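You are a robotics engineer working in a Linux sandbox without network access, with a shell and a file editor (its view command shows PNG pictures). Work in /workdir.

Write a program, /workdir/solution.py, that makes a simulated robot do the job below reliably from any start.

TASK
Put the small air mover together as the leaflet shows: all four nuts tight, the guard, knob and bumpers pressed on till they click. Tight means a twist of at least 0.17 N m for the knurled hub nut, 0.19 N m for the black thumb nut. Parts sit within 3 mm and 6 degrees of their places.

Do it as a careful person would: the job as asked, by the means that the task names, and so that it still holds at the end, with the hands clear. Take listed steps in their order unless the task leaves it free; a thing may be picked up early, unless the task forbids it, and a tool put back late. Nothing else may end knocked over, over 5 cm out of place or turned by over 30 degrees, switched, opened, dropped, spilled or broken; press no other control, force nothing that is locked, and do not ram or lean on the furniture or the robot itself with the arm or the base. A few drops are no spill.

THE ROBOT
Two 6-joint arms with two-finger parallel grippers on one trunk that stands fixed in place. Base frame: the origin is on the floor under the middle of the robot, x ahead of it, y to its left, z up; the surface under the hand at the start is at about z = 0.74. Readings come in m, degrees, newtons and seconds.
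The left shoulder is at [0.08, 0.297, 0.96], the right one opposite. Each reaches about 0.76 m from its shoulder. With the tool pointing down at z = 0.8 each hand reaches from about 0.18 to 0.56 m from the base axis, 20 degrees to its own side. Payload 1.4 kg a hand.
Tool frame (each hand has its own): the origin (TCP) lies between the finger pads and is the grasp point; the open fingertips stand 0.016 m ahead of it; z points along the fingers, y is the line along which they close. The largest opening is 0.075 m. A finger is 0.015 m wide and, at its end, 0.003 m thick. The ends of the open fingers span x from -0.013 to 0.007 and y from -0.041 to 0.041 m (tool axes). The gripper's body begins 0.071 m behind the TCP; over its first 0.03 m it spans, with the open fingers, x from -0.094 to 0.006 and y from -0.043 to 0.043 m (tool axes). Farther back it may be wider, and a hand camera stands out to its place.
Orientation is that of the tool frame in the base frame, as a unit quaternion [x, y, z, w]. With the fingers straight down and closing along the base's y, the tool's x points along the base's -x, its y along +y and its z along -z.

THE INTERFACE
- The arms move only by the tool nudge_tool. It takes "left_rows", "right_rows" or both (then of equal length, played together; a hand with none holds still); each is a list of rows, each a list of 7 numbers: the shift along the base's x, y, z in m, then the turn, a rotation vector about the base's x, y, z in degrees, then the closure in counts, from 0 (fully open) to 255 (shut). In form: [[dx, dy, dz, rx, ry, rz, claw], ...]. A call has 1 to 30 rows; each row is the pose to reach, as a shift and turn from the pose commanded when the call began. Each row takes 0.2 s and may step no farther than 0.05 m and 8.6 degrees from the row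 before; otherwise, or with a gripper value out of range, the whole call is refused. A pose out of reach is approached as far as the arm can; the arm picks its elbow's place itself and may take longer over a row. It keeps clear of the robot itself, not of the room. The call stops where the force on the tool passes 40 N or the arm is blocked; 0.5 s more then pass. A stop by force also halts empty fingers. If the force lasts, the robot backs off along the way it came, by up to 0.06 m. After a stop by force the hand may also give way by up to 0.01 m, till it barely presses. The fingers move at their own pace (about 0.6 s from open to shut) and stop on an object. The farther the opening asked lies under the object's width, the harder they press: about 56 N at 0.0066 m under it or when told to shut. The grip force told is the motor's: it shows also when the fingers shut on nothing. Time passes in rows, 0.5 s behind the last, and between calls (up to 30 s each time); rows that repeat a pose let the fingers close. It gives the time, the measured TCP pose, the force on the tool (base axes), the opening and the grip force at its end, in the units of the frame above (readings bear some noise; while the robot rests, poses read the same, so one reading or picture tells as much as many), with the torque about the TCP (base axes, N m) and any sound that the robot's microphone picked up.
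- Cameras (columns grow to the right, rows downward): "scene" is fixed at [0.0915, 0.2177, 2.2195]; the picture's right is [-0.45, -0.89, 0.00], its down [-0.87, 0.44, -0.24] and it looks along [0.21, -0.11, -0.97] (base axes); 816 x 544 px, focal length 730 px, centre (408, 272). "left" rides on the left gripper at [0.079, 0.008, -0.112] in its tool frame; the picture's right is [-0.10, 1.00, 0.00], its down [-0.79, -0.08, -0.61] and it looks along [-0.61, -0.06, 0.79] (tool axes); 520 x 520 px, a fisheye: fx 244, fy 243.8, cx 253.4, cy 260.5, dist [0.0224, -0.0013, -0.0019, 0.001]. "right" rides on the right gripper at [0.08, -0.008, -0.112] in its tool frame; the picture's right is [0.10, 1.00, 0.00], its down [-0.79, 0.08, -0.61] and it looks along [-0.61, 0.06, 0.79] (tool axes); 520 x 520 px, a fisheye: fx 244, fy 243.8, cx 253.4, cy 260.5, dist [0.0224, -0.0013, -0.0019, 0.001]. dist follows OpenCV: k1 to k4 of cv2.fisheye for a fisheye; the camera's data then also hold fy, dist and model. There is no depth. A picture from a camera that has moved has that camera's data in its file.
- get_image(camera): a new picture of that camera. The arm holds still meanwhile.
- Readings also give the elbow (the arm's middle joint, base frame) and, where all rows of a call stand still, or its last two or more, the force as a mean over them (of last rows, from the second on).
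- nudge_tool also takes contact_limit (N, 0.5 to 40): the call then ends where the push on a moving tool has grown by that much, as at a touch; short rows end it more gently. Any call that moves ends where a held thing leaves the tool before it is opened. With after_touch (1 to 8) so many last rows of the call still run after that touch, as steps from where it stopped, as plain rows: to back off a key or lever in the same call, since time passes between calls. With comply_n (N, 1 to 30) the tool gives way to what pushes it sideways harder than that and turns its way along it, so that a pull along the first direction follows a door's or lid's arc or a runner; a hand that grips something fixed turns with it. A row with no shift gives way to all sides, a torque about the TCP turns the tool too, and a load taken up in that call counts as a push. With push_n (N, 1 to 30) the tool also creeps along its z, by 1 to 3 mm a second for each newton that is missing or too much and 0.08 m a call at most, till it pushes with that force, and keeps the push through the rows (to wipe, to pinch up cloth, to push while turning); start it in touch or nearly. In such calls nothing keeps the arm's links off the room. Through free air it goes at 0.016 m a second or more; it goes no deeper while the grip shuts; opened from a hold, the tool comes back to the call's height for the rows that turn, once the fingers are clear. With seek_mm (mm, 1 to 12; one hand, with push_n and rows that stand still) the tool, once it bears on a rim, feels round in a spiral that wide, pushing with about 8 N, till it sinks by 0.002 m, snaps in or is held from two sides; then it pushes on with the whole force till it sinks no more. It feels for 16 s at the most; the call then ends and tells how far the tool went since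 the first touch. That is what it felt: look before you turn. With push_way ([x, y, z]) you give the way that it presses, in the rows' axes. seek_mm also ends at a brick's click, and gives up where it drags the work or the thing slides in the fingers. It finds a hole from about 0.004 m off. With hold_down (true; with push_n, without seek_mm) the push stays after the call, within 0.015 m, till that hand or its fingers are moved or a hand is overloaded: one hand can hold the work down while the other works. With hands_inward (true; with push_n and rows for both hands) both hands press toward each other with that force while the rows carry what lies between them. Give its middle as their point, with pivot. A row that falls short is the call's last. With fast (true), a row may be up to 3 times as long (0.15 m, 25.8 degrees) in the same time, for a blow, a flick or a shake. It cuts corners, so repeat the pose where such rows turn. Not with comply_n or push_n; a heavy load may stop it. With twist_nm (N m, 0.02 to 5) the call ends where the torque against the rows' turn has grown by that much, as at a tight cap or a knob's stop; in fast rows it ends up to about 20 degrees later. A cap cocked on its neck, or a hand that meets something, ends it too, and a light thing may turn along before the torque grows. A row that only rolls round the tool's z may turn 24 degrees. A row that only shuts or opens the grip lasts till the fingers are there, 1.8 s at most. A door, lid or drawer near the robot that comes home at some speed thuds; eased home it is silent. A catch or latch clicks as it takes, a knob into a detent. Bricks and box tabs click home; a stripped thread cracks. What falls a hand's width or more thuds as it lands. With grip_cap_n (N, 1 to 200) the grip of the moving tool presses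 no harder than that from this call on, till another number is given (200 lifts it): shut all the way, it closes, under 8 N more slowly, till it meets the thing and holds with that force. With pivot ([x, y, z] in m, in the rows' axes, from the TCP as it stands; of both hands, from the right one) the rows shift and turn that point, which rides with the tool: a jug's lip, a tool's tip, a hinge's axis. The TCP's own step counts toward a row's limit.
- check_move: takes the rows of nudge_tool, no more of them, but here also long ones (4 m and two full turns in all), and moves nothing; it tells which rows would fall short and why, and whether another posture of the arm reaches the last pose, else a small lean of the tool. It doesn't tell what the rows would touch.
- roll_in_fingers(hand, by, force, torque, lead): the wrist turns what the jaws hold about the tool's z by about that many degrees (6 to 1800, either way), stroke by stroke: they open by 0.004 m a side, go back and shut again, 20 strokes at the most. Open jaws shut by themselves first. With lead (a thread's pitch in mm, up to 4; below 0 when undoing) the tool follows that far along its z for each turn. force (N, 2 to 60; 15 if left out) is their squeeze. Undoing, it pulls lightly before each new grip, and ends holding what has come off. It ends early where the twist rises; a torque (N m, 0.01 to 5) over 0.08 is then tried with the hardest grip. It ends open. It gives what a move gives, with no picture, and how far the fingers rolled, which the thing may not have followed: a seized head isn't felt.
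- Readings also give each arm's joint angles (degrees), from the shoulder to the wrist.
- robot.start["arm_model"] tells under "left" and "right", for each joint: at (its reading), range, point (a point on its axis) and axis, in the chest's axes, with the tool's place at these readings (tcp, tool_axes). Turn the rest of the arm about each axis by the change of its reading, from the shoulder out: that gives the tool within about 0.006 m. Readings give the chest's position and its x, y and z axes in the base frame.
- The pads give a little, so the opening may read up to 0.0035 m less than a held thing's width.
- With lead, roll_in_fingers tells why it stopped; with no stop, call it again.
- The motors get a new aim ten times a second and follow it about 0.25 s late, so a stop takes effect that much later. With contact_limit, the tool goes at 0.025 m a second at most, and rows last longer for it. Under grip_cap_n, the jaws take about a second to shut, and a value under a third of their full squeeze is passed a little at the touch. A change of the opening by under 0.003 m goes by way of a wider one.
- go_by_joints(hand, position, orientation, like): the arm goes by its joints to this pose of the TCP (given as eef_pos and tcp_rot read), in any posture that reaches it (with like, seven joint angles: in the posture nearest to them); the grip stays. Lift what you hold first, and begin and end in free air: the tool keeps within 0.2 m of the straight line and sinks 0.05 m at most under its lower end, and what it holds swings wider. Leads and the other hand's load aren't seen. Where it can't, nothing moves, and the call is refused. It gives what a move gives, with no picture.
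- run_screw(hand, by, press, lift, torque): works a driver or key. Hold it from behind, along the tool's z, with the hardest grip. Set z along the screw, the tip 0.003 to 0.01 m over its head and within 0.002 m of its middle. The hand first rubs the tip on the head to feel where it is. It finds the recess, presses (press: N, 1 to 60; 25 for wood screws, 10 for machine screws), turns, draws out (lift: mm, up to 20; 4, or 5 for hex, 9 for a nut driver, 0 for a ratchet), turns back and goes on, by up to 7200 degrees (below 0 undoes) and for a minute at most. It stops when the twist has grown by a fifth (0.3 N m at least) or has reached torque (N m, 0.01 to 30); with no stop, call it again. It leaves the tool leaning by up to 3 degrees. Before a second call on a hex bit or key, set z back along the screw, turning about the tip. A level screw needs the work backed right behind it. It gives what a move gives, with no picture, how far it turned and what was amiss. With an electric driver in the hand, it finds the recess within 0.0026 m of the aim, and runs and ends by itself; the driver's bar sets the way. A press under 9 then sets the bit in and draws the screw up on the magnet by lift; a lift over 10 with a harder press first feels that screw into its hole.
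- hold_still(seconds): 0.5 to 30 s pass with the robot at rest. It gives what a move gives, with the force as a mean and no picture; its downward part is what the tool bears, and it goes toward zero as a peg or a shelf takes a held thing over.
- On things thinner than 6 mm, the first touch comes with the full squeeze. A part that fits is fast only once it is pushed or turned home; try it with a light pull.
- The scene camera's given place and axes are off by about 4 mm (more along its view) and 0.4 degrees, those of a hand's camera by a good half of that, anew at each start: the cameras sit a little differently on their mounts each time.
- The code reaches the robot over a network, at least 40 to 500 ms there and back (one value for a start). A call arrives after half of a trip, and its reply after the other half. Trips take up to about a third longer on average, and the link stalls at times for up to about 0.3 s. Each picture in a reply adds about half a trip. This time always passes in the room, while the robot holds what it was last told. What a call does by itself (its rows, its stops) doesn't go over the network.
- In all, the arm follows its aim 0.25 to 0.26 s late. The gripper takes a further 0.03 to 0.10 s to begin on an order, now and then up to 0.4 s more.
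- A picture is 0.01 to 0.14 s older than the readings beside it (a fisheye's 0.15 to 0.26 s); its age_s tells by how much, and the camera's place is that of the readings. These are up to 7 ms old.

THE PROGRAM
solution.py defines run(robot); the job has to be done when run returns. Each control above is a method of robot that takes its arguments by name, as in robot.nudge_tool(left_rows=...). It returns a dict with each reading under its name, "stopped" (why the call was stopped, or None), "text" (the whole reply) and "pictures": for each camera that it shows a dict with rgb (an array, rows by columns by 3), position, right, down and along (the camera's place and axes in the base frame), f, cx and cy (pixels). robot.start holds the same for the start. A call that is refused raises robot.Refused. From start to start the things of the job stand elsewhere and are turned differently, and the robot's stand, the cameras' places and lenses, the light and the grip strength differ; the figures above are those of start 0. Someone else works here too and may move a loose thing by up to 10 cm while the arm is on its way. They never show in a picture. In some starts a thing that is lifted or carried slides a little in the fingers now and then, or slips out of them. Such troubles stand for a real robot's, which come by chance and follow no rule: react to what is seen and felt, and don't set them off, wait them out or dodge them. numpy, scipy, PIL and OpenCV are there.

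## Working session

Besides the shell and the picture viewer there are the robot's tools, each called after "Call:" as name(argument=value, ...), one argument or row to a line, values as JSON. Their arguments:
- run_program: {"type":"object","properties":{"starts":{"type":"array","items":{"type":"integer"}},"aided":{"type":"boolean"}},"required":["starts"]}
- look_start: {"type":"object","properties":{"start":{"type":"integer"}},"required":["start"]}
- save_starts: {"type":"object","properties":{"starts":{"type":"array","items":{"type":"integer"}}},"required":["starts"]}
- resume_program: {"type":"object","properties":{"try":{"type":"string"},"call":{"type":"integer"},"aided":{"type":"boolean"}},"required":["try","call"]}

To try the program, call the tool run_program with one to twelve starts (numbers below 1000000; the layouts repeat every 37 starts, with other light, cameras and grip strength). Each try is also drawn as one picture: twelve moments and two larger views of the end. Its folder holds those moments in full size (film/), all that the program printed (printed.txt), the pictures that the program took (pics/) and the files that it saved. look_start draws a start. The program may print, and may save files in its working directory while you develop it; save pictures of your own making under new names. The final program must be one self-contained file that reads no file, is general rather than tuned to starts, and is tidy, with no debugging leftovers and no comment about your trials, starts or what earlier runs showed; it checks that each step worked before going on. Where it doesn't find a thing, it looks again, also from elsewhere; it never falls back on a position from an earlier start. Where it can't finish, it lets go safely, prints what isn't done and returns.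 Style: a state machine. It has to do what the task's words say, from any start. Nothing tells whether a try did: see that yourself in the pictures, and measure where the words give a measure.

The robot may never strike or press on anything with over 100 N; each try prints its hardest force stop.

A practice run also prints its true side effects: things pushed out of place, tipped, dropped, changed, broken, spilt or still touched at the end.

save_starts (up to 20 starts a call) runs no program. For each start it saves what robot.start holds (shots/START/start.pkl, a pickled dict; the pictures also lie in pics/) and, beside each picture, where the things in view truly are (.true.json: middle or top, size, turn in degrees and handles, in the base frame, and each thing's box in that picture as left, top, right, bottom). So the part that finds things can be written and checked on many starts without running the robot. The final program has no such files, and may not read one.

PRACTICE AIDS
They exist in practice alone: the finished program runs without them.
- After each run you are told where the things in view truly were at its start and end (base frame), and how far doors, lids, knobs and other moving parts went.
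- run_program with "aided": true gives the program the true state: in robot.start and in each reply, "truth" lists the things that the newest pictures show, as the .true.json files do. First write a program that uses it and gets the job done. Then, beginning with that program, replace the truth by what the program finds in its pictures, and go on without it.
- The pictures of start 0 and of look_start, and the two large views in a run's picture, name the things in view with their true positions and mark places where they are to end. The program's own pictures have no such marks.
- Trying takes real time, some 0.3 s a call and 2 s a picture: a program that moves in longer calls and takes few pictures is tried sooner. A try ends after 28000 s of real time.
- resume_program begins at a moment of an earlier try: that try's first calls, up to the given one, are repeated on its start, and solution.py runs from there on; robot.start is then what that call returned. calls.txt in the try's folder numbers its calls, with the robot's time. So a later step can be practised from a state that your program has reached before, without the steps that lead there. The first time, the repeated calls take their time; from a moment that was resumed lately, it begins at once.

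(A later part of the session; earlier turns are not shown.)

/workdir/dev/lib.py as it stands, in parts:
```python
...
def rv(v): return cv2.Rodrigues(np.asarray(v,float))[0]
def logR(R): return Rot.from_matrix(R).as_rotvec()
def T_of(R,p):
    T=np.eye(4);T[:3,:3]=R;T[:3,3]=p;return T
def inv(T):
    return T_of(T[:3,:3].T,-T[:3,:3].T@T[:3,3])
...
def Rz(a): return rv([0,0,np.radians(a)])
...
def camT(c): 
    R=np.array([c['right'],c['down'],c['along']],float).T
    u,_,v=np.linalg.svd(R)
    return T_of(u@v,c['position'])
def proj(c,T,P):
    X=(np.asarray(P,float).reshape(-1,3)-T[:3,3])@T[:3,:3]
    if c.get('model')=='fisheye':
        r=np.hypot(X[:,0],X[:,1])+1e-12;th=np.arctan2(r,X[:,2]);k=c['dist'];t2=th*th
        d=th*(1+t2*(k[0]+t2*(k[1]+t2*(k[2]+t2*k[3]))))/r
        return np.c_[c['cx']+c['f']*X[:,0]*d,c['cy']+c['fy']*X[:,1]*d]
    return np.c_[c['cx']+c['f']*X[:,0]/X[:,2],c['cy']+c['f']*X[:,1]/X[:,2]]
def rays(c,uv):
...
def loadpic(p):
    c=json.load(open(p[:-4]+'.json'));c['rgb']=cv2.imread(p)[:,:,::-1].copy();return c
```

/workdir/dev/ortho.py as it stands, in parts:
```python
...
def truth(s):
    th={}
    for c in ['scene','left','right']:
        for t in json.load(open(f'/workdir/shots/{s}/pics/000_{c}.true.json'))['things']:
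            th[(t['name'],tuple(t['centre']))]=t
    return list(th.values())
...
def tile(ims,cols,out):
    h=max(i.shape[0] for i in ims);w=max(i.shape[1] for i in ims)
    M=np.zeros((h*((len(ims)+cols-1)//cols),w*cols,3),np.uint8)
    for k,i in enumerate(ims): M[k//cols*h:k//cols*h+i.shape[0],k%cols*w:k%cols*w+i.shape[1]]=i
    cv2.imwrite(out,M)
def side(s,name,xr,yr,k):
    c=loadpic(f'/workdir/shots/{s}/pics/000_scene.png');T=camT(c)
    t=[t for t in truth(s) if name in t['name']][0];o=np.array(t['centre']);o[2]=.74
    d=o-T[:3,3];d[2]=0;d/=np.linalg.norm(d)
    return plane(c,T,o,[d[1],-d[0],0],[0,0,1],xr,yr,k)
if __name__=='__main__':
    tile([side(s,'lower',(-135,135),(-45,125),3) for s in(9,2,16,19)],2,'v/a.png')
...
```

View /workdir/v/a.png

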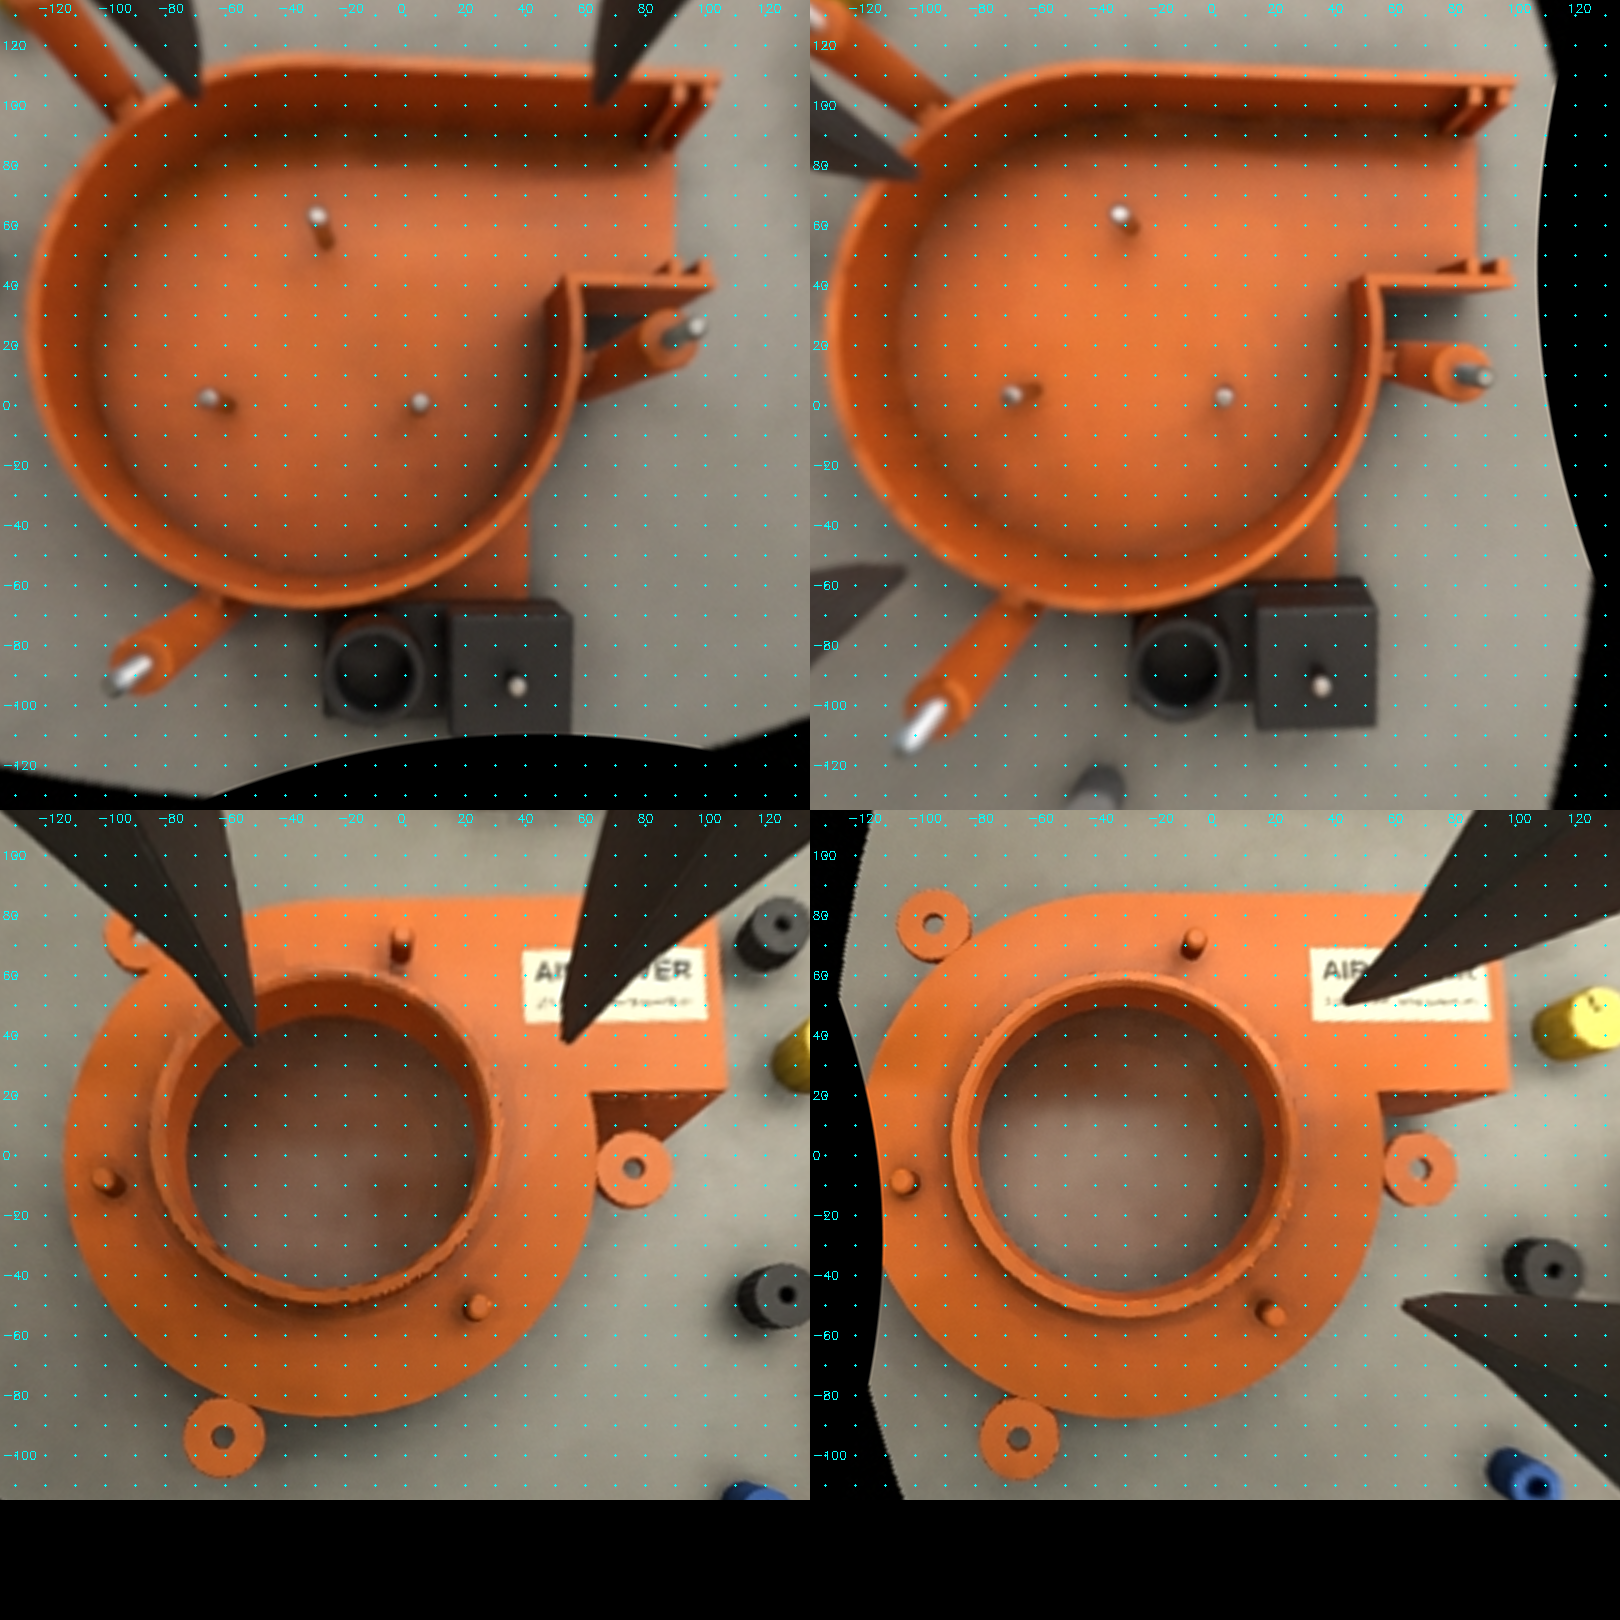

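```bash
cd /workdir; cat > dev/vis.py <<'EOF'
from lib import *
MM=1e-3
# colours relative to the table top: (top face, side face)
PAINT={'table':((1,1,1),(1,1,1)),
 'orange':((1.5,.8,.4),(1.0,.45,.16)),
 'black':((.45,.45,.47),(.22,.22,.23)),
 'steel':((1.25,1.25,1.25),(.75,.75,.75)),
 'white':((1.5,1.48,1.38),(.95,.92,.85)),
 'blue':((.35,.55,1.1),(.12,.25,.6)),
 'grey':((.88,.88,.9),(.5,.5,.52)),
 'yellow':((1.5,1.3,.45),(1.0,.8,.15)),
 'brass':((1.2,.9,.3),(.7,.5,.15)),
 'green':((.35,.9,.55),(.15,.55,.3)),
 'wood':((1.15,.85,.52),(.85,.58,.32)),
 'copper':((1.4,.9,.6),(1.4,.9,.6)),
 'label':((1.6,1.6,1.45),(1.6,1.6,1.45))}
NAMES=list(PAINT)
SHADES=np.array([[t,s,np.array(s)*.75] for t,s in PAINT.values()],float)
def tube(paint,x,y,r,z0,z1,bore=0,arc=(0,360),n=None): return ('tube',paint,x,y,r,z0,z1,bore,arc,n)
def box(paint,x0,x1,y0,y1,z0,z1,turn=0): return ('box',paint,x0,x1,y0,y1,z0,z1,turn)
class Shape:
    def __init__(s,items,step=4.,like=None):
        tubes=[i for i in items if i[0]=='tube'];boxes=[i for i in items if i[0]=='box']
        s.t=np.array([[*i[2:8]] for i in tubes],float).reshape(-1,6)*MM
        s.arc=np.radians(np.array([i[8] for i in tubes],float).reshape(-1,2))
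        s.b=np.array([i[2:8] for i in boxes],float).reshape(-1,6)*MM
        s.turn=np.radians([i[8] for i in boxes])
        s.paint=np.array([NAMES.index(i[1]) for i in tubes+boxes])
        s.counts=[];it=iter(like.counts) if like else None
        def spread(length,least):
            n=next(it) if like else max(least,int(length/(step*MM)))
            s.counts.append(n);return (np.arange(n)+.5)/n
        P,D,O,F=[],[],[],[]
        def add(p,d,o): P.append(p);D.append(np.broadcast_to(d,p.shape));O.append(np.full(len(p),o))
        for k,((x,y,r,z0,z1,bore),(a0,a1)) in enumerate(zip(s.t,s.arc)):
            for rr in([r,bore] if bore>0 else [r]):
                a=a0+(a1-a0)*spread(rr*(a1-a0),12)
                for z in(z0,z1):
                    add(np.c_[x+rr*np.cos(a),y+rr*np.sin(a),np.full(len(a),z)],np.c_[-np.sin(a),np.cos(a),0*a],k)
            for f in spread(z1-z0,0):
                F+=[(k,z0+f*(z1-z0),1),(k,z0+f*(z1-z0),-1)]
        for k,((x0,x1,y0,y1,z0,z1),a) in enumerate(zip(s.b,s.turn),len(s.t)):
            R=rv([0,0,a]);c=np.array([[x0,y0,0],[x1,y0,0],[x1,y1,0],[x0,y1,0]])@R.T
            for p,q in zip(c,np.roll(c,1,0)):
                f=spread(np.linalg.norm(q-p),1)[:,None]
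                for z in(z0,z1): add(p+f*(q-p)+[0,0,z],(q-p)/np.linalg.norm(q-p),k)
                f=spread(z1-z0,0)[:,None]
                add(p+(z0+f*(z1-z0))*[0,0,1],[0,0,1.],k)
        s.P,s.D,s.O=np.vstack(P),np.vstack(D),np.concatenate(O)
        s.F=np.array(F,float).reshape(-1,3)
        s.mid=(s.P.max(0)+s.P.min(0))/2;s.radius=np.linalg.norm(s.P-s.mid,axis=1).max()+.002
    def edges(s,eye):
        k=s.F[:,0].astype(int);t=s.t[k];d=eye[:2]-t[:,:2]
        a=np.arctan2(d[:,1],d[:,0])+s.F[:,2]*np.arccos(np.clip(t[:,2]/np.hypot(*d.T),0,1))
        p=np.c_[t[:,0]+t[:,2]*np.cos(a),t[:,1]+t[:,2]*np.sin(a),s.F[:,1]]
        return np.vstack([s.P,p]),np.vstack([s.D,np.tile([0,0,1.],(len(p),1))]),np.r_[s.O,k]
    def cast(s,o,d):
        """depth, item and face (0 top, 1 outside, 2 inside)"""
        n=len(d);hits=[]
        dx,dy,dz=[np.where(np.abs(v)<1e-9,1e-9,v)[:,None] for v in d.T]
        x,y,r,z0,z1,bore=s.t.T;ox,oy=o[0]-x,o[1]-y
        part=s.arc[:,1]-s.arc[:,0]<6.28
        def in_arc(t):
            ok=np.ones(t.shape,bool)
            if part.any():
                tt=t[:,part];ok[:,part]=(np.arctan2(oy[part]+tt*dy,ox[part]+tt*dx)-s.arc[part,0])%(2*np.pi)<s.arc[part,1]-s.arc[part,0]
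            return ok
        t=(z1-o[2])/dz;q=(ox+t*dx)**2+(oy+t*dy)**2
        top=np.where((t>0)&(q<r*r)&(q>=bore*bore)&in_arc(t),t,9.)
        A=dx*dx+dy*dy;B=ox*dx+oy*dy;walls=[]
        for rr,sign in((r,-1),(bore,1)):
            disc=B*B-A*(ox*ox+oy*oy-rr*rr);t=(-B+sign*np.sqrt(np.maximum(disc,0)))/A;z=o[2]+t*dz
            walls.append(np.where((disc>0)&(t>0)&(z>z0)&(z<z1)&in_arc(t),t,9.))
        c,sn=np.cos(s.turn),np.sin(s.turn)
        near,far=[],[]
        for j,(oo,dd) in enumerate(((c*o[0]+sn*o[1],c*dx+sn*dy),(c*o[1]-sn*o[0],c*dy-sn*dx),(o[2],dz))):
            a,b=(s.b[:,2*j]-oo)/dd,(s.b[:,2*j+1]-oo)/dd
            near.append(np.minimum(a,b));far.append(np.maximum(a,b))
        flank=np.maximum(near[0],near[1]);t=np.maximum(flank,near[2])
        t=np.where((t>0)&(t<np.minimum(np.minimum(far[0],far[1]),far[2])),t,9.)
        top=np.hstack([top,np.where(near[2]>=flank,t,9.)]);out=np.hstack([walls[0],t])
        al=np.hstack([top,out,walls[1]]);j=al.argmin(1);m=top.shape[1]
        return al[np.arange(n),j],j%m,j//m
def cast(bodies,eye,d,table=.74):
    """bodies: list of (shape, pose)"""
    depth=np.where(d[:,2]<-1e-3,(table-eye[2])/np.minimum(d[:,2],-1e-3),8.)
    who=np.full(len(d),-1);col=np.ones((len(d),3));face=np.zeros(len(d),int)
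    for k,(sh,T) in enumerate(bodies):
        o=(eye-T[:3,3])@T[:3,:3];dd=d@T[:3,:3];v=sh.mid-o
        i=np.flatnonzero(v@v-np.maximum(dd@v,0)**2<sh.radius**2)
        if not len(i): continue
        t,item,f=sh.cast(o,dd[i]);w=t<depth[i];i=i[w]
        depth[i]=t[w];who[i]=k;col[i]=SHADES[sh.paint[item[w]],f[w]]
    return depth,who,col
def render(c,T,bodies,k=1):
    h,w=c['rgb'].shape[:2]
    uv=(np.mgrid[0:h*k,0:w*k][::-1].reshape(2,-1).T+.5)/k-.5
    d=rays(c,uv)@T[:3,:3].T
    col=np.vstack([cast(bodies,T[:3,3],d[i:i+20000])[2] for i in range(0,len(d),20000)])
    return np.clip(col*150,0,255).astype(np.uint8).reshape(h*k,w*k,3)
def prep(c,free=None):
    im=c['rgb'].astype(np.float32);h,w=im.shape[:2]
    ok=np.ones((h,w),np.uint8)
    if c.get('model')=='fisheye':
        ok[:]=0;cv2.circle(ok,(260,260),282,1,-1)
        ok&=cv2.erode((cv2.blur(im.max(2),(3,3))>9).astype(np.uint8),np.ones((9,9),np.uint8))
        if free is not None: ok&=free
    s=im[ok>0][::7];lum=s.mean(1);s=s[(lum>70)&(lum<235)]
    sat=(s.max(1)-s.min(1))/s.mean(1);g=np.median(s[sat<.36],0)
    for _ in range(3):
        ch=s/g;ch=ch/ch.mean(1)[:,None];g=np.median(s[np.abs(ch-1).max(1)<.06],0)
    c['im']=(im/g).astype(np.float32);c['ok']=ok;c['grey']=g
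    return c
def look(im,uv):
    uv=uv.astype(np.float32)
    return cv2.remap(im,uv[...,0],uv[...,1],cv2.INTER_LINEAR,borderMode=cv2.BORDER_REPLICATE)
def visible_edges(c,T,bodies,k,off=1.0):
    sh,B=bodies[k];eye=T[:3,3]
    p,d,o=sh.edges((eye-B[:3,3])@B[:3,:3]);idx=np.arange(len(p))
    P=p@B[:3,:3].T+B[:3,3];uv=proj(c,T,P);h,w=c['ok'].shape
    i=(uv[:,0]>3)&(uv[:,0]<w-4)&(uv[:,1]>3)&(uv[:,1]<h-4)&((P-eye)@T[:3,2]>0)
    i[i]=c['ok'][uv[i,1].round().astype(int),uv[i,0].round().astype(int)]>0
    P,uv,idx=P[i],uv[i],idx[i]
    t=proj(c,T,P+1e-4*d[i]@B[:3,:3].T)-uv;L=np.hypot(*t.T)+1e-12;nrm=np.c_[-t[:,1],t[:,0]]/L[:,None]
    n=len(P)
    r=rays(c,np.vstack([uv+.15*nrm,uv-.15*nrm,uv+off*nrm,uv-off*nrm]))@T[:3,:3].T
    depth,who,col=cast(bodies,eye,r)
    depth=depth.reshape(4,n);col=col.reshape(4,n,3)
    dist=np.linalg.norm(P-eye,axis=1)
    seen=(depth[:2].min(0)>dist-.004)&(depth[:2].max(0)>dist-.0008)&(np.abs(col[0]-col[1]).max(1)>.05)
    diff=col[2]-col[3]
    seen&=(np.abs(diff).max(1)>.15)&(np.abs(diff-(col[0]-col[1])).max(1)<.05)&(L*dist/1e-4/c['f']>.25)
    return idx[seen],P[seen],uv[seen],nrm[seen],diff[seen],o[idx[seen]]
def profiles(c,uv,nrm,diff,reach):
    s=np.arange(-reach,reach+.01,.5)
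    lum=diff.mean(1,keepdims=True);u=diff-.8*lum;u/=np.linalg.norm(u,axis=1)[:,None]
    tan=np.c_[nrm[:,1],-nrm[:,0]]
    base=uv[:,None]+np.r_[s[0]-.5,s,s[-1]+.5][None,:,None]*nrm[:,None]
    v=sum(look(c['im'],base+e*tan[:,None]) for e in(-.8,0,.8))/3
    g=v[:,2:]-v[:,:-2]
    a=np.einsum('nsc,nc->ns',g,u)/np.einsum('nc,nc->n',diff,u)[:,None]
    a*=look(c['ok'],base[:,1:-1])
    return s,a
def peaks(s,a,least=.05):
    l,m,r=a[:,:-2],a[:,1:-1],a[:,2:]
    top=(m>=l)&(m>r)&(m>least)
    pos=s[1:-1]+.25*(l-r)/np.where(top,l-2*m+r,-1)*top
    return pos,np.where(top,np.minimum(m/.2,1),0)
def jac(c,T,P,nrm,about):
    """pixel motion along the normals for a shift and a turn (about a point) of the points"""
    uv=proj(c,T,P)
    g=np.stack([((proj(c,T,P+1e-5*e)-uv)*nrm).sum(1)/1e-5 for e in np.eye(3)],1)
    return np.hstack([g,np.cross(P-about,g)])
def moved(T,x,about):
    R=rv(x[3:]);return T_of(R@T[:3,:3],about+R@(T[:3,3]-about)+x[:3])
def assign(pos,w,pred,sigma):
    e=pos-pred[:,None];p=w*np.exp(-.5*(e/sigma)**2);tot=p.sum(1)
    return (p*pos).sum(1)/(tot+1e-9),tot/(tot+.15)
def fit_cam(c,T0,bodies,use,sig=(.01,.05),plan=((16,(8,6,4,3)),(8,(3,2,1.5)),(4,(1.5,1,.8)),(3,(.8,.8,.8)))):
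    T=T0.copy();W=np.diag(np.r_[[sig[0]**-2]*3,[sig[1]**-2]*3])
    for reach,sigmas in plan:
        E=[visible_edges(c,T,bodies,k) for k in use]
        idx,P,uv,nrm,diff,own=[np.concatenate(z) for z in zip(*E)]
        if len(P)<10: return T,0,0,0
        pos,w=peaks(*profiles(c,uv,nrm,diff,reach))
        J=-jac(c,T,P,nrm,T[:3,3]);x=np.zeros(6);x0=np.r_[T0[:3,3]-T[:3,3],logR(T0[:3,:3]@T[:3,:3].T)]
        for sg in sigmas:
            for _ in range(4):
                y,wt=assign(pos,w,J@x,sg);ww=wt/(sg*sg*4)
                x=np.linalg.solve(J.T@(J*ww[:,None])+W,J.T@(ww*y)+W@x0)
        T=moved(T,x,T[:3,3])
    return T,len(P),wt.mean(),np.sqrt((wt*(y-J@x)**2).sum()/wt.sum())
def overlay(c,T,bodies,use,k=2,crop=None):
    im=cv2.resize(c['rgb'][:,:,::-1],None,fx=k,fy=k,interpolation=cv2.INTER_CUBIC)
    for j in use:
        idx,P,uv,nrm,diff,own=visible_edges(c,T,bodies,j)
        if not len(P): continue
        y,wt=assign(*peaks(*profiles(c,uv,nrm,diff,3)),np.zeros(len(P)),.8)
        for p,w in zip(uv,wt): cv2.circle(im,tuple(np.round(((p+.5)*k-.5)*8).astype(int)),7,(0,255,0) if w>.5 else (255,0,255),-1,cv2.LINE_AA,3)
    if crop is not None: im=im[crop[1]*k:crop[3]*k,crop[0]*k:crop[2]*k]
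    return im
def open_mask(h):
    m=np.ones((520,520),np.uint8)
    L=[(189,215),(200,240),(192,312),(312,312),(303,240),(316,226),(415,325),(420,520),(78,520),(80,330)]
    L=np.array(L)
    if h=='left': L=np.array([(506-x,y) for x,y in L])
    cv2.fillPoly(m,[L.astype(np.int32)],0);return m
EOF
cat > dev/models.py <<'EOF'
from vis import *
def pol(r,a): return r*np.cos(np.radians(a)),r*np.sin(np.radians(a))
GEO=dict(R=90,Ri=86.5,H=43,F=3,SX=135,SY=20,SYi=23.5,TY=90,TYi=86.5,ra0=122,ra1=125,rb0=131,rb1=134,rib=4,
 pinR=44,pinA=90,pinr=3,pinH=31,postR=100,pA0=-2,pA1=130,pA2=250,postr=8,postH=88,studr=3,studH=104,
 bx0=5,bx1=92,by0=-138,by1=-90,bH=12,kx0=50,kx1=90,ky0=-132,ky1=-92,kH=30,sx=68,sy=-112,sr=3,sH=42,cx=25,cy=-112,cr=17.5,cri=14,cH=30,px0=10,px1=75,
 UH=48,URo=55,URi=51,UT=62,earr=12.5,earb=4,earz0=45,earz1=48,pegR=73,gA0=70,gA1=186,gA2=315,pegr=3.5,pegH=57,lx0=66,lx1=128,ly0=44,ly1=70,
 iR=66,iRi=56,iH=28,iT=3,hubr=12,hubb=4.3,hubH=22,
 mr=24,mH=26,mS=63,msr=4,mer=9,meb=4,meH=3,mew=6,mcr=7.5,mcH=29,
 gR=55,gRi=46,gH=8,gT=3,gkr=11,gkH=27,gS=50,
 )
def lower(g):
    globals().update(g)
    it=[tube('orange',0,0,R,0,H,Ri,(90,360+np.degrees(np.arcsin(SYi/R)))),tube('orange',0,0,R-1,0,F),
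        box('orange',0,SX,SY+1,TY-1,0,F),box('orange',0,SX,TYi,TY,0,H),box('orange',np.sqrt(Ri**2-SYi**2),SX,SY,SYi,0,H),
        box('orange',px0,px1,by1-1,-40,0,F)]
    for x0,x1 in((ra0,ra1),(rb0,rb1)): it+=[box('orange',x0,x1,SYi-1,SYi+rib,0,H),box('orange',x0,x1,TYi-rib,TYi+1,0,H)]
    for a in(0,120,240): it+=[tube('orange',*pol(pinR,pinA+a),pinr,F,pinH-2),tube('steel',*pol(pinR,pinA+a),pinr,pinH-2,pinH)]
    for a in(pA0,pA1,pA2): it+=[tube('orange',*pol(postR,a),postr,0,postH),tube('steel',*pol(postR,a),studr,postH,studH)]
    it+=[box('black',bx0,bx1,by0,by1,0,bH),box('black',kx0,kx1,ky0,ky1,bH,kH),tube('black',sx,sy,sr,kH,sH-1),tube('steel',sx,sy,sr,sH-1,sH),tube('black',cx,cy,cr,bH,cH,cri)]
    return it
def upper(g):
    globals().update(g)
    it=[tube('orange',0,0,R,0,UH,Ri,(90,360+np.degrees(np.arcsin(SYi/R)))),tube('orange',0,0,R-1,UH-3,UH,URi+1),tube('orange',0,0,URo,UH-3,UT,URi),
        box('orange',55,SX,SY+1,TY-1,UH-3,UH),box('orange',0,56,60,TY-1,UH-3,UH),box('orange',0,SX,TYi,TY,0,UH),box('orange',np.sqrt(Ri**2-SYi**2),SX,SY,SYi,0,UH),
        box('label',lx0,lx1,ly0,ly1,UH,UH+.2)]
    for a in(pA0,pA1,pA2): it+=[tube('orange',*pol(postR,a),earr,earz0,earz1,earb)]
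    for a in(gA0,gA1,gA2): it+=[tube('orange',*pol(pegR,a),pegr,UH,pegH)]
    return it
def impeller(g):
    globals().update(g)
    return [tube('white',0,0,iR,0,iH,iRi),tube('white',0,0,iR-1,0,iT,hubb),tube('white',0,0,hubr,iT,hubH,hubb)]
def motor(g):
    globals().update(g)
    it=[tube('steel',0,0,mr,0,mH),tube('steel',0,0,mcr,mH,mcH),tube('steel',0,0,msr,mcH,mS)]
    for a in(0,120,240): it+=[tube('steel',*pol(pinR,90+a),mer,0,meH,meb),box('steel',20,pinR-meb-1,-mew,mew,0,meH,90+a)]
    return it
def guard(g):
    globals().update(g)
    return [tube('black',0,0,gR,gH-gT,gH),tube('black',0,0,gS,0,gH-gT),tube('black',0,0,gkr,gH,gkH)]
BUILD=dict(lower=lower,upper=upper,impeller=impeller,motor=motor,guard=guard)
OFFS={'lower':(22.5,-24),'upper':(22.5,-10),'motor':(0,11)}
def place(t,key):
    R=Rz(t['yaw']);o=np.r_[OFFS.get(key,(0,0)),0]*MM
    p=np.array(t['centre'])-R@o;p[2]=.74
    return T_of(R,p)
TN={'lower':'lower fan shell','upper':'upper fan shell','impeller':'white impeller','motor':'fan motor','guard':'inlet guard'}
EOF
cat > dev/t2.py <<'EOF'
from ortho import *
from models import *
P='/workdir/runs/004_start1/pics/'
th=truth(1)
bodies=[(Shape(BUILD[k](GEO)),place([t for t in th if t['name']==TN[k]][0],k)) for k in BUILD]
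ims=[]
for n,use in(('006_right',[0]),('018_right',[0]),('067_left',[1]),('091_left',[0,1])):
    c=prep(loadpic(P+n+'.png'),open_mask(n[4:]));t=time.time()
    T,*q=fit_cam(c,camT(c),bodies,use);print(n,q,time.time()-t,(T[:3,3]-camT(c)[:3,3])*1e3,np.degrees(logR(T[:3,:3]@camT(c)[:3,:3].T)),c['grey'])
    ims.append(overlay(c,T,bodies,range(5),2,(50,0,470,290)))
tile(ims,2,'/workdir/v/a.png')
EOF
cd dev; python3 t2.py
```

```text
006_right [694, np.float64(0.5353626482643615), np.float64(0.7179462189514211)] 0.36173510551452637 [10.2044 -0.084  -0.5783] [-2.5278  2.1283  1.2412] [142. 134. 122.]
018_right [685, np.float64(0.4693031519570733), np.float64(0.7429807218050579)] 0.28394317626953125 [ 2.7913 -0.8547 -3.0722] [-3.6521  0.4548 -0.6118] [153. 147. 132.]
067_left [480, np.float64(0.6207379685495511), np.float64(0.5735041750078397)] 0.13655424118041992 [-10.9455  -6.4282   0.3809] [-0.5562 -5.3393  0.5811] [150. 143. 126.]
091_left [1184, np.float64(0.6243687185450089), np.float64(0.7599748834974762)] 0.4353811740875244 [-13.2104  -2.9006 -11.8608] [-0.0654 -3.0505 -0.5812] [149. 142. 125.]
```

View /workdir/v/a.png

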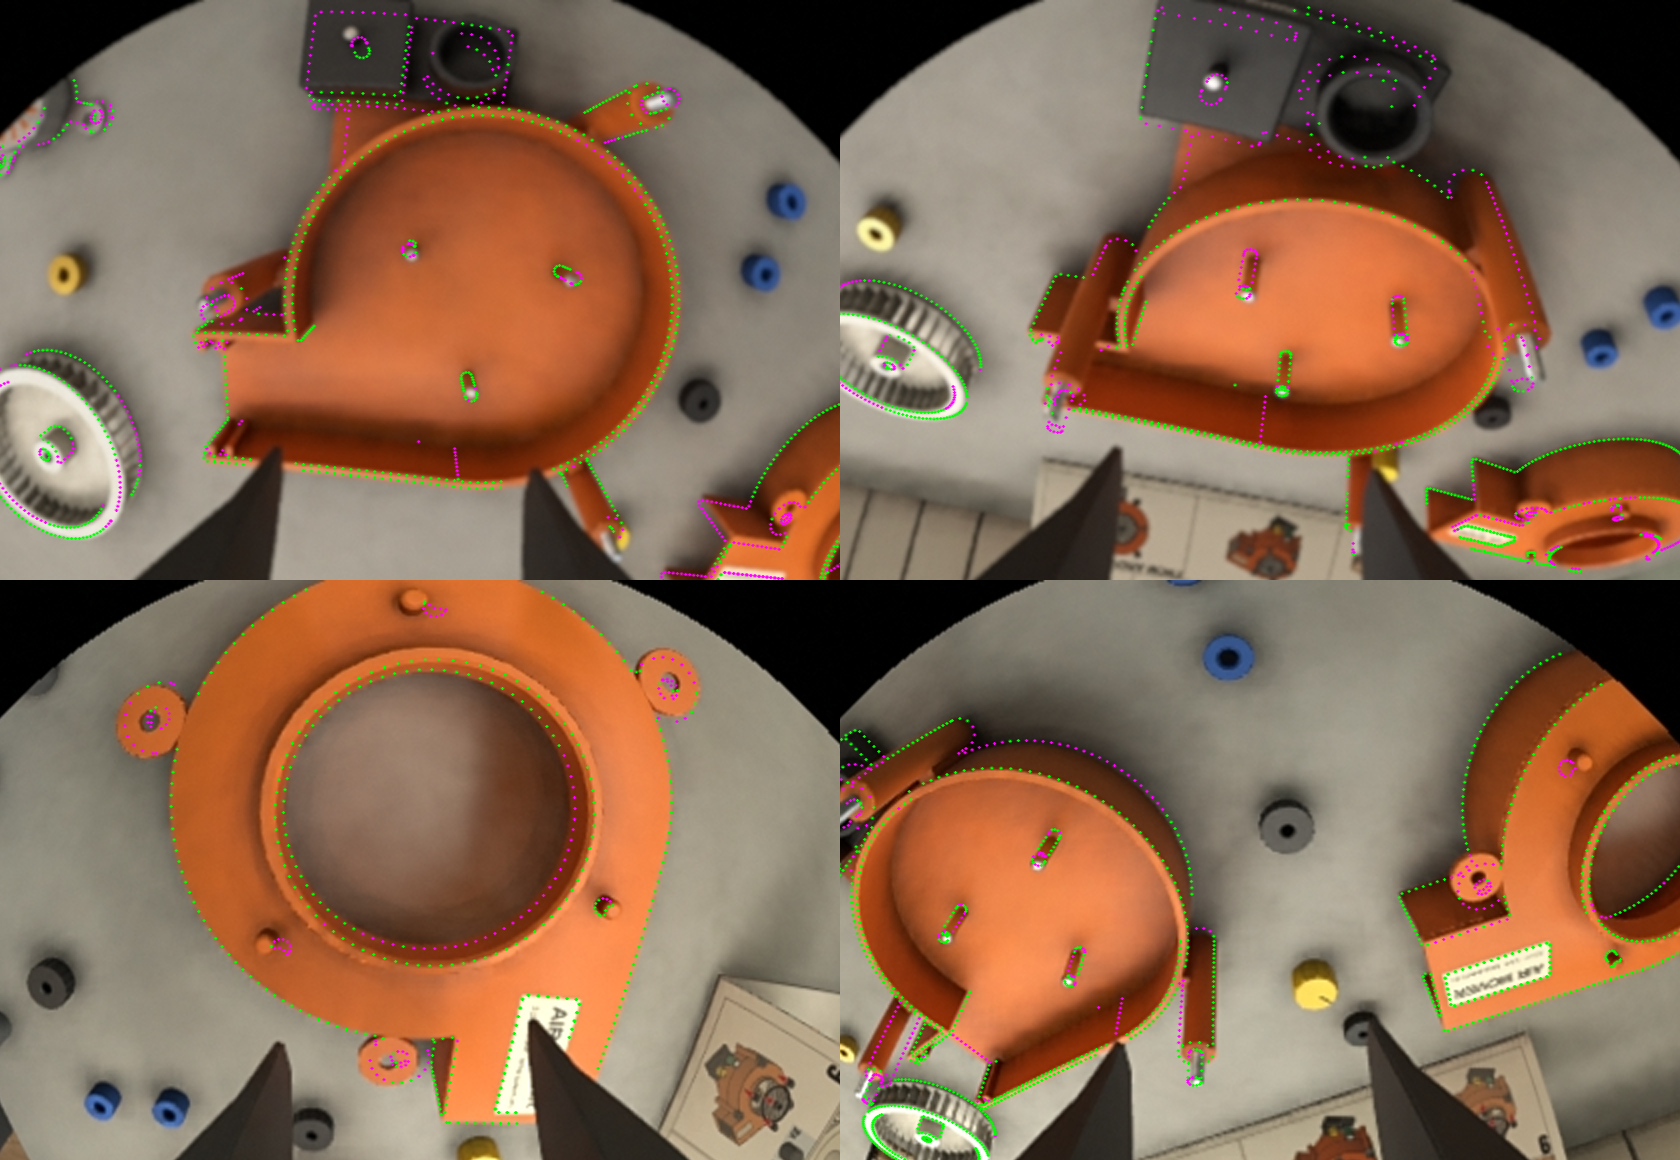

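```bash
cd /workdir/dev; python3 - <<'EOF'
s=open('vis.py').read()
s=s.replace("SHADES=np.array([[t,s,np.array(s)*.75] for t,s in PAINT.values()],float)\n","")
s=s.replace("        s.paint=np.array([NAMES.index(i[1]) for i in tubes+boxes])\n","        s.shade=np.array([[*PAINT[i[1]],np.multiply(PAINT[i[1]][1],.4 if i[0]=='tube' and i[7]<20 else 1)] for i in tubes+boxes],float)\n")
s=s.replace("SHADES[sh.paint[item[w]],f[w]]","sh.shade[item[w],f[w]]")
open('vis.py','w').write(s)
s=open('models.py').read()
s=s.replace("BUILD=dict(lower=lower,upper=upper,impeller=impeller,motor=motor,guard=guard)","""GEO.update(mo_r=10,mo_h=14,mo_b=4.5,nu_r=13,nu_h=15,nu_b=3,bu_r=10,bu_h=18,kn_r=14,kn_h=18,ca_r=13,ca_h=46,ca_t=10.5,hn_r=12,hn_h=14,hn_b=4,gr_w=29,gr_W=31.5,gr_t=2.5,gr_m=38,gr_H=83,st_w=22,st_t=7,st_T=13,st_H=25)
GEO.update(pegR=75,gA0=68,gA1=187,gA2=314,URo=56,URi=52,earr=13,bx0=3,bx1=94,kx0=50,kx1=93,ky0=-137,ky1=-94,by1=-94,sx=72,sy=-116,cx=25,cy=-116,px1=80,pA0=-2,postR=102,cr=18,cri=14)
def mount(g): globals().update(g);return [tube('blue',0,0,mo_r,0,mo_h,mo_b)]
def nut(g): globals().update(g);return [tube('black',0,0,nu_r,0,nu_h,nu_b)]
def bumper(g): globals().update(g);return [tube('grey',0,0,bu_r,0,bu_h)]
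def knob(g): globals().update(g);return [tube('yellow',0,0,kn_r,0,kn_h)]
def cap(g): globals().update(g);return [tube('green',0,0,ca_r,0,ca_h),tube('steel',0,0,ca_t,ca_h,ca_h+.1)]
def hubnut(g): globals().update(g);return [tube('brass',0,0,hn_r,0,hn_h,hn_b)]
def grille(g): globals().update(g);return [box('black',-gr_t,gr_t,-gr_w,gr_w,5,gr_H),box('black',-gr_t,gr_t,-gr_W,gr_W,5,gr_m),box('wood',-st_t,st_t,-st_w,st_w,0,st_H),box('wood',-st_T,st_T,-st_w,st_w,0,5)]
BUILD=dict(lower=lower,upper=upper,impeller=impeller,motor=motor,guard=guard,mount=mount,nut=nut,bumper=bumper,knob=knob,cap=cap,hubnut=hubnut,grille=grille)""")
s=s.replace("'guard':'inlet guard'}","'guard':'inlet guard','mount':'rubber motor mount','nut':'black thumb nut','bumper':'rubber bumper','knob':'yellow speed knob','cap':'green capacitor','hubnut':'knurled hub nut','grille':'snout grille'}\nKEY={v:k for k,v in TN.items()}")
s=s.replace("'motor':(0,11)","'motor':(0,11)")
open('models.py','w').write(s)
EOF
cat > ba.py <<'EOF'
from ortho import *
from models import *
import glob,sys
G0=dict(GEO);g=dict(GEO)
views=[];scenes={}
def scene(s):
    if s not in scenes: scenes[s]=[dict(key=KEY[t['name']],T0=place(t,KEY[t['name']]),T=place(t,KEY[t['name']]),t=t) for t in truth(s)]
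    return scenes[s]
for f in sorted(glob.glob('/workdir/runs/004_start1/pics/*.png')):
    n=int(f.split('/')[-1][:3])
    if 0<n<92: views.append(dict(f=f,s=1))
for s in(2,9,15,16,17,19,10,13,18,1,6,8): views.append(dict(f=f'/workdir/shots/{s}/pics/000_scene.png',s=s))
for v in views:
    h=v['f'].split('_')[-1][:-4]
    v['c']=prep(loadpic(v['f']),open_mask(h) if h!='scene' else None);v['T0']=camT(v['c']);v['T']=v['T0'].copy();v['h']=h;scene(v['s'])
if os.path.exists('ba.pkl'):
    old=pickle.load(open('ba.pkl','rb'));g.update(old['g'])
    for v in views:
        if v['f'] in old['cams']: v['T']=old['cams'][v['f']]
    for s in scenes:
        if s in old['scenes']: scenes[s]=old['scenes'][s]
for a in sys.argv[2:]: k,x=a.split('=');g[k]=float(x)
names=list(g)
def shapes(g,like=None): return {k:Shape(BUILD[k](g),like=like[k] if like else None) for k in BUILD}
if __name__=='__main__':
  if not os.path.exists('ba.pkl'):
    S=shapes(g)
    for v in views:
        b=[(S[o['key']],o['T']) for o in scenes[v['s']]]
        v['T'],*q=fit_cam(v['c'],v['T0'],b,range(len(b)),sig=(.01,.05) if v['h']!='scene' else (.004,.007))
  nG=len(names);bi={};n=nG+6*len(views)
  for s in scenes:
    for j,o in enumerate(scenes[s]): bi[s,j]=n;n+=3
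  for reach,sg in eval(sys.argv[1]):
    S=shapes(g);dS={}
    for i,k in enumerate(names):
        S2=shapes({**g,k:g[k]+.01},S)
        for key in S:
            if np.abs(S2[key].P-S[key].P).max()>0 or np.abs(S2[key].t-S[key].t).max(initial=0)>0: dS.setdefault(key,[]).append((i,S2[key]))
    data=[]
    for vi,v in enumerate(views):
        c,T=v['c'],v['T'];b=[(S[o['key']],o['T']) for o in scenes[v['s']]]
        for j,o in enumerate(scenes[v['s']]):
            idx,P,uv,nrm,diff,own=visible_edges(c,T,b,j)
            if len(P)<5: continue
            pos,w=peaks(*profiles(c,uv,nrm,diff,reach));B=o['T']
            Jc=-jac(c,T,P,nrm,T[:3,3]);Jb=jac(c,T,P,nrm,B[:3,3]);eye=(T[:3,3]-B[:3,3])@B[:3,:3]
            p0=S[o['key']].edges(eye)[0][idx];gb=Jb[:,:3]@B[:3,:3]
            Jg=np.stack([((sh.edges(eye)[0][idx]-p0)*gb).sum(1)/.01 for i,sh in dS[o['key']]],1)
            cols=np.r_[[i for i,_ in dS[o['key']]],nG+6*vi+np.arange(6),bi[v['s'],j]+np.arange(3)]
            data.append((cols,np.hstack([Jg,Jc,Jb[:,[0,1,5]]]),pos,w,vi))
    W=np.zeros(n);x0=np.zeros(n)
    W[:nG]=1/1.5**2;
    for k,val in dict(studH=104,iR=66,iH=28,mS=63,UT=62,gR=55,gkH=27).items(): W[names.index(k)]=1/.15**2;x0[names.index(k)]=val-g[k]
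    for vi,v in enumerate(views):
        a,b=(.01,.06) if v['h']!='scene' else (.005,.007)
        W[nG+6*vi:nG+6*vi+6]=[a**-2]*3+[b**-2]*3
        x0[nG+6*vi:nG+6*vi+6]=np.r_[v['T0'][:3,3]-v['T'][:3,3],logR(v['T0'][:3,:3]@v['T'][:3,:3].T)]
    for (s,j),k in bi.items():
        o=scenes[s][j];big=o['key'] in('lower','upper','motor')
        W[k:k+3]=[(.003 if big else .0003)**-2]*2+[.006**-2];x0[k:k+3]=np.r_[o['T0'][:2,3]-o['T'][:2,3],logR(o['T0'][:3,:3]@o['T'][:3,:3].T)[2]]
    x=np.zeros(n)
    for it in range(8):
        H=np.diag(W);r=W*x0;tot=0;cnt=0;ss=0;q=np.zeros((len(views),2))
        for cols,J,pos,w,vi in data:
            y,wt=assign(pos,w,J@x[cols],sg);ww=wt/(sg*sg*4)
            H[np.ix_(cols,cols)]+=J.T@(J*ww[:,None]);r[cols]+=J.T@(ww*y);tot+=wt.sum();cnt+=len(wt);ss+=(wt*(y-J@x[cols])**2).sum();q[vi]+=wt.sum(),len(wt)
        x=np.linalg.solve(H,r)
    print(reach,sg,cnt,tot/cnt,np.sqrt(ss/tot))
    for i,k in enumerate(names): g[k]+=x[i]
    for vi,v in enumerate(views): v['T']=moved(v['T'],x[nG+6*vi:nG+6*vi+6],v['T'][:3,3])
    for (s,j),k in bi.items():
        o=scenes[s][j];o['T']=moved(o['T'],np.r_[x[k:k+2],0,0,0,x[k+2]],o['T'][:3,3])
  sd=np.sqrt(np.diag(np.linalg.inv(H)))
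  print(' '.join(f'{k}={g[k]:.2f}'+('?' if sd[i]>.4 else '') for i,k in enumerate(names)))
  print([(v['f'][-14:-4],v['s'],round(a/b,2)) for v,(a,b) in zip(views,q+1e-9) if a/b<.5])
  for key in('lower','upper','motor'):
    print(key,np.mean([(np.array(o['t']['centre'])-o['T'][:3,3])@o['T'][:3,:3] for s in scenes for o in scenes[s] if o['key']==key],0)*1e3)
  pickle.dump(dict(g=g,cams={v['f']:v['T'] for v in views},scenes=scenes),open('ba.pkl','wb'))
EOF
time python3 ba.py "[(10,3),(8,2.5),(6,2),(5,1.5),(4,1.2),(3,1),(3,.8)]"
cat > t3.py <<'EOF'
import sys;sel=sys.argv[1:];sys.argv=sys.argv[:1]
from ba import *
S=shapes(g);ims=[]
for n in sel:
    v=[v for v in views if n in v['f']][0];b=[(S[o['key']],o['T']) for o in scenes[v['s']]]
    ims.append(overlay(v['c'],v['T'],b,range(len(b)),2,(50,0,470,290)))
tile(ims,2,'/workdir/v/a.png')
EOF
python3 t3.py 008_right 018_right 067_left 072_left
```

```text
10 3 61820 0.8265112967130718 0.9687998234108878
8 2.5 62146 0.827052183839052 0.7935482960874307
6 2 62501 0.8164905531808555 0.6732738337559153
5 1.5 62654 0.8030065213651794 0.5777433721490176
4 1.2 62775 0.7906150008899637 0.5305058158699363
3 1 62650 0.7787270172427246 0.49675989644446483
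3 0.8 62497 0.7612397442789541 0.4594572244487034
R=89.96 Ri=85.79 H=42.30 F=5.02 SX=134.67 SY=18.21 SYi=21.89 TY=90.16 TYi=86.03 ra0=118.86 ra1=123.35 rb0=129.03 rb1=132.98 rib=5.76 pinR=42.03 pinA=90.02 pinr=2.99 pinH=31.21 postR=102.17 pA0=-4.99 pA1=130.10 pA2=249.97 postr=7.68 postH=86.32 studr=2.52 studH=103.48 bx0=2.68 bx1=89.50 by0=-137.20 by1=-94.70 bH=14.20 kx0=48.45 kx1=91.71 ky0=-137.45 ky1=-94.56 kH=31.99 sx=70.04 sy=-116.16 sr=2.46 sH=43.87 cx=22.09 cy=-115.97 cr=17.83 cri=13.29 cH=31.91 px0=9.41? px1=79.70 UH=46.79 URo=55.03 URi=49.72 UT=60.72 earr=12.83 earb=3.55 earz0=43.70 earz1=46.76 pegR=73.12 gA0=70.26 gA1=190.04 gA2=309.84 pegr=3.69 pegH=55.33 lx0=66.56 lx1=128.98 ly0=43.17 ly1=69.81 iR=66.47 iRi=55.25 iH=27.80 iT=3.25? hubr=12.86 hubb=3.79 hubH=22.72 mr=24.64 mH=22.30 mS=62.68 msr=3.72 mer=9.30 meb=3.98 meH=2.02 mew=6.89 mcr=7.63 mcH=26.95 gR=54.70 gRi=46.00? gH=9.75 gT=9.77 gkr=12.18 gkH=27.00 gS=49.83? mo_r=9.85 mo_h=12.03 mo_b=3.78 nu_r=12.21 nu_h=13.45 nu_b=2.77 bu_r=10.11 bu_h=15.57 kn_r=13.18 kn_h=16.35 ca_r=12.50 ca_h=45.69 ca_t=10.17 hn_r=11.32 hn_h=12.67 hn_b=3.78 gr_w=28.77 gr_W=31.17 gr_t=2.02 gr_m=41.21? gr_H=83.18 st_w=21.88 st_t=11.54 st_T=17.83 st_H=21.01
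[('/043_right', 1, np.float64(0.16))]
lower [ 23.3418 -24.278   52.    ]
upper [22.1581 -9.2932 31.    ]
motor [ 0.0839 10.3433 31.    ]
real	2m14.051s
user	2m18.342s
sys	0m4.534s
```

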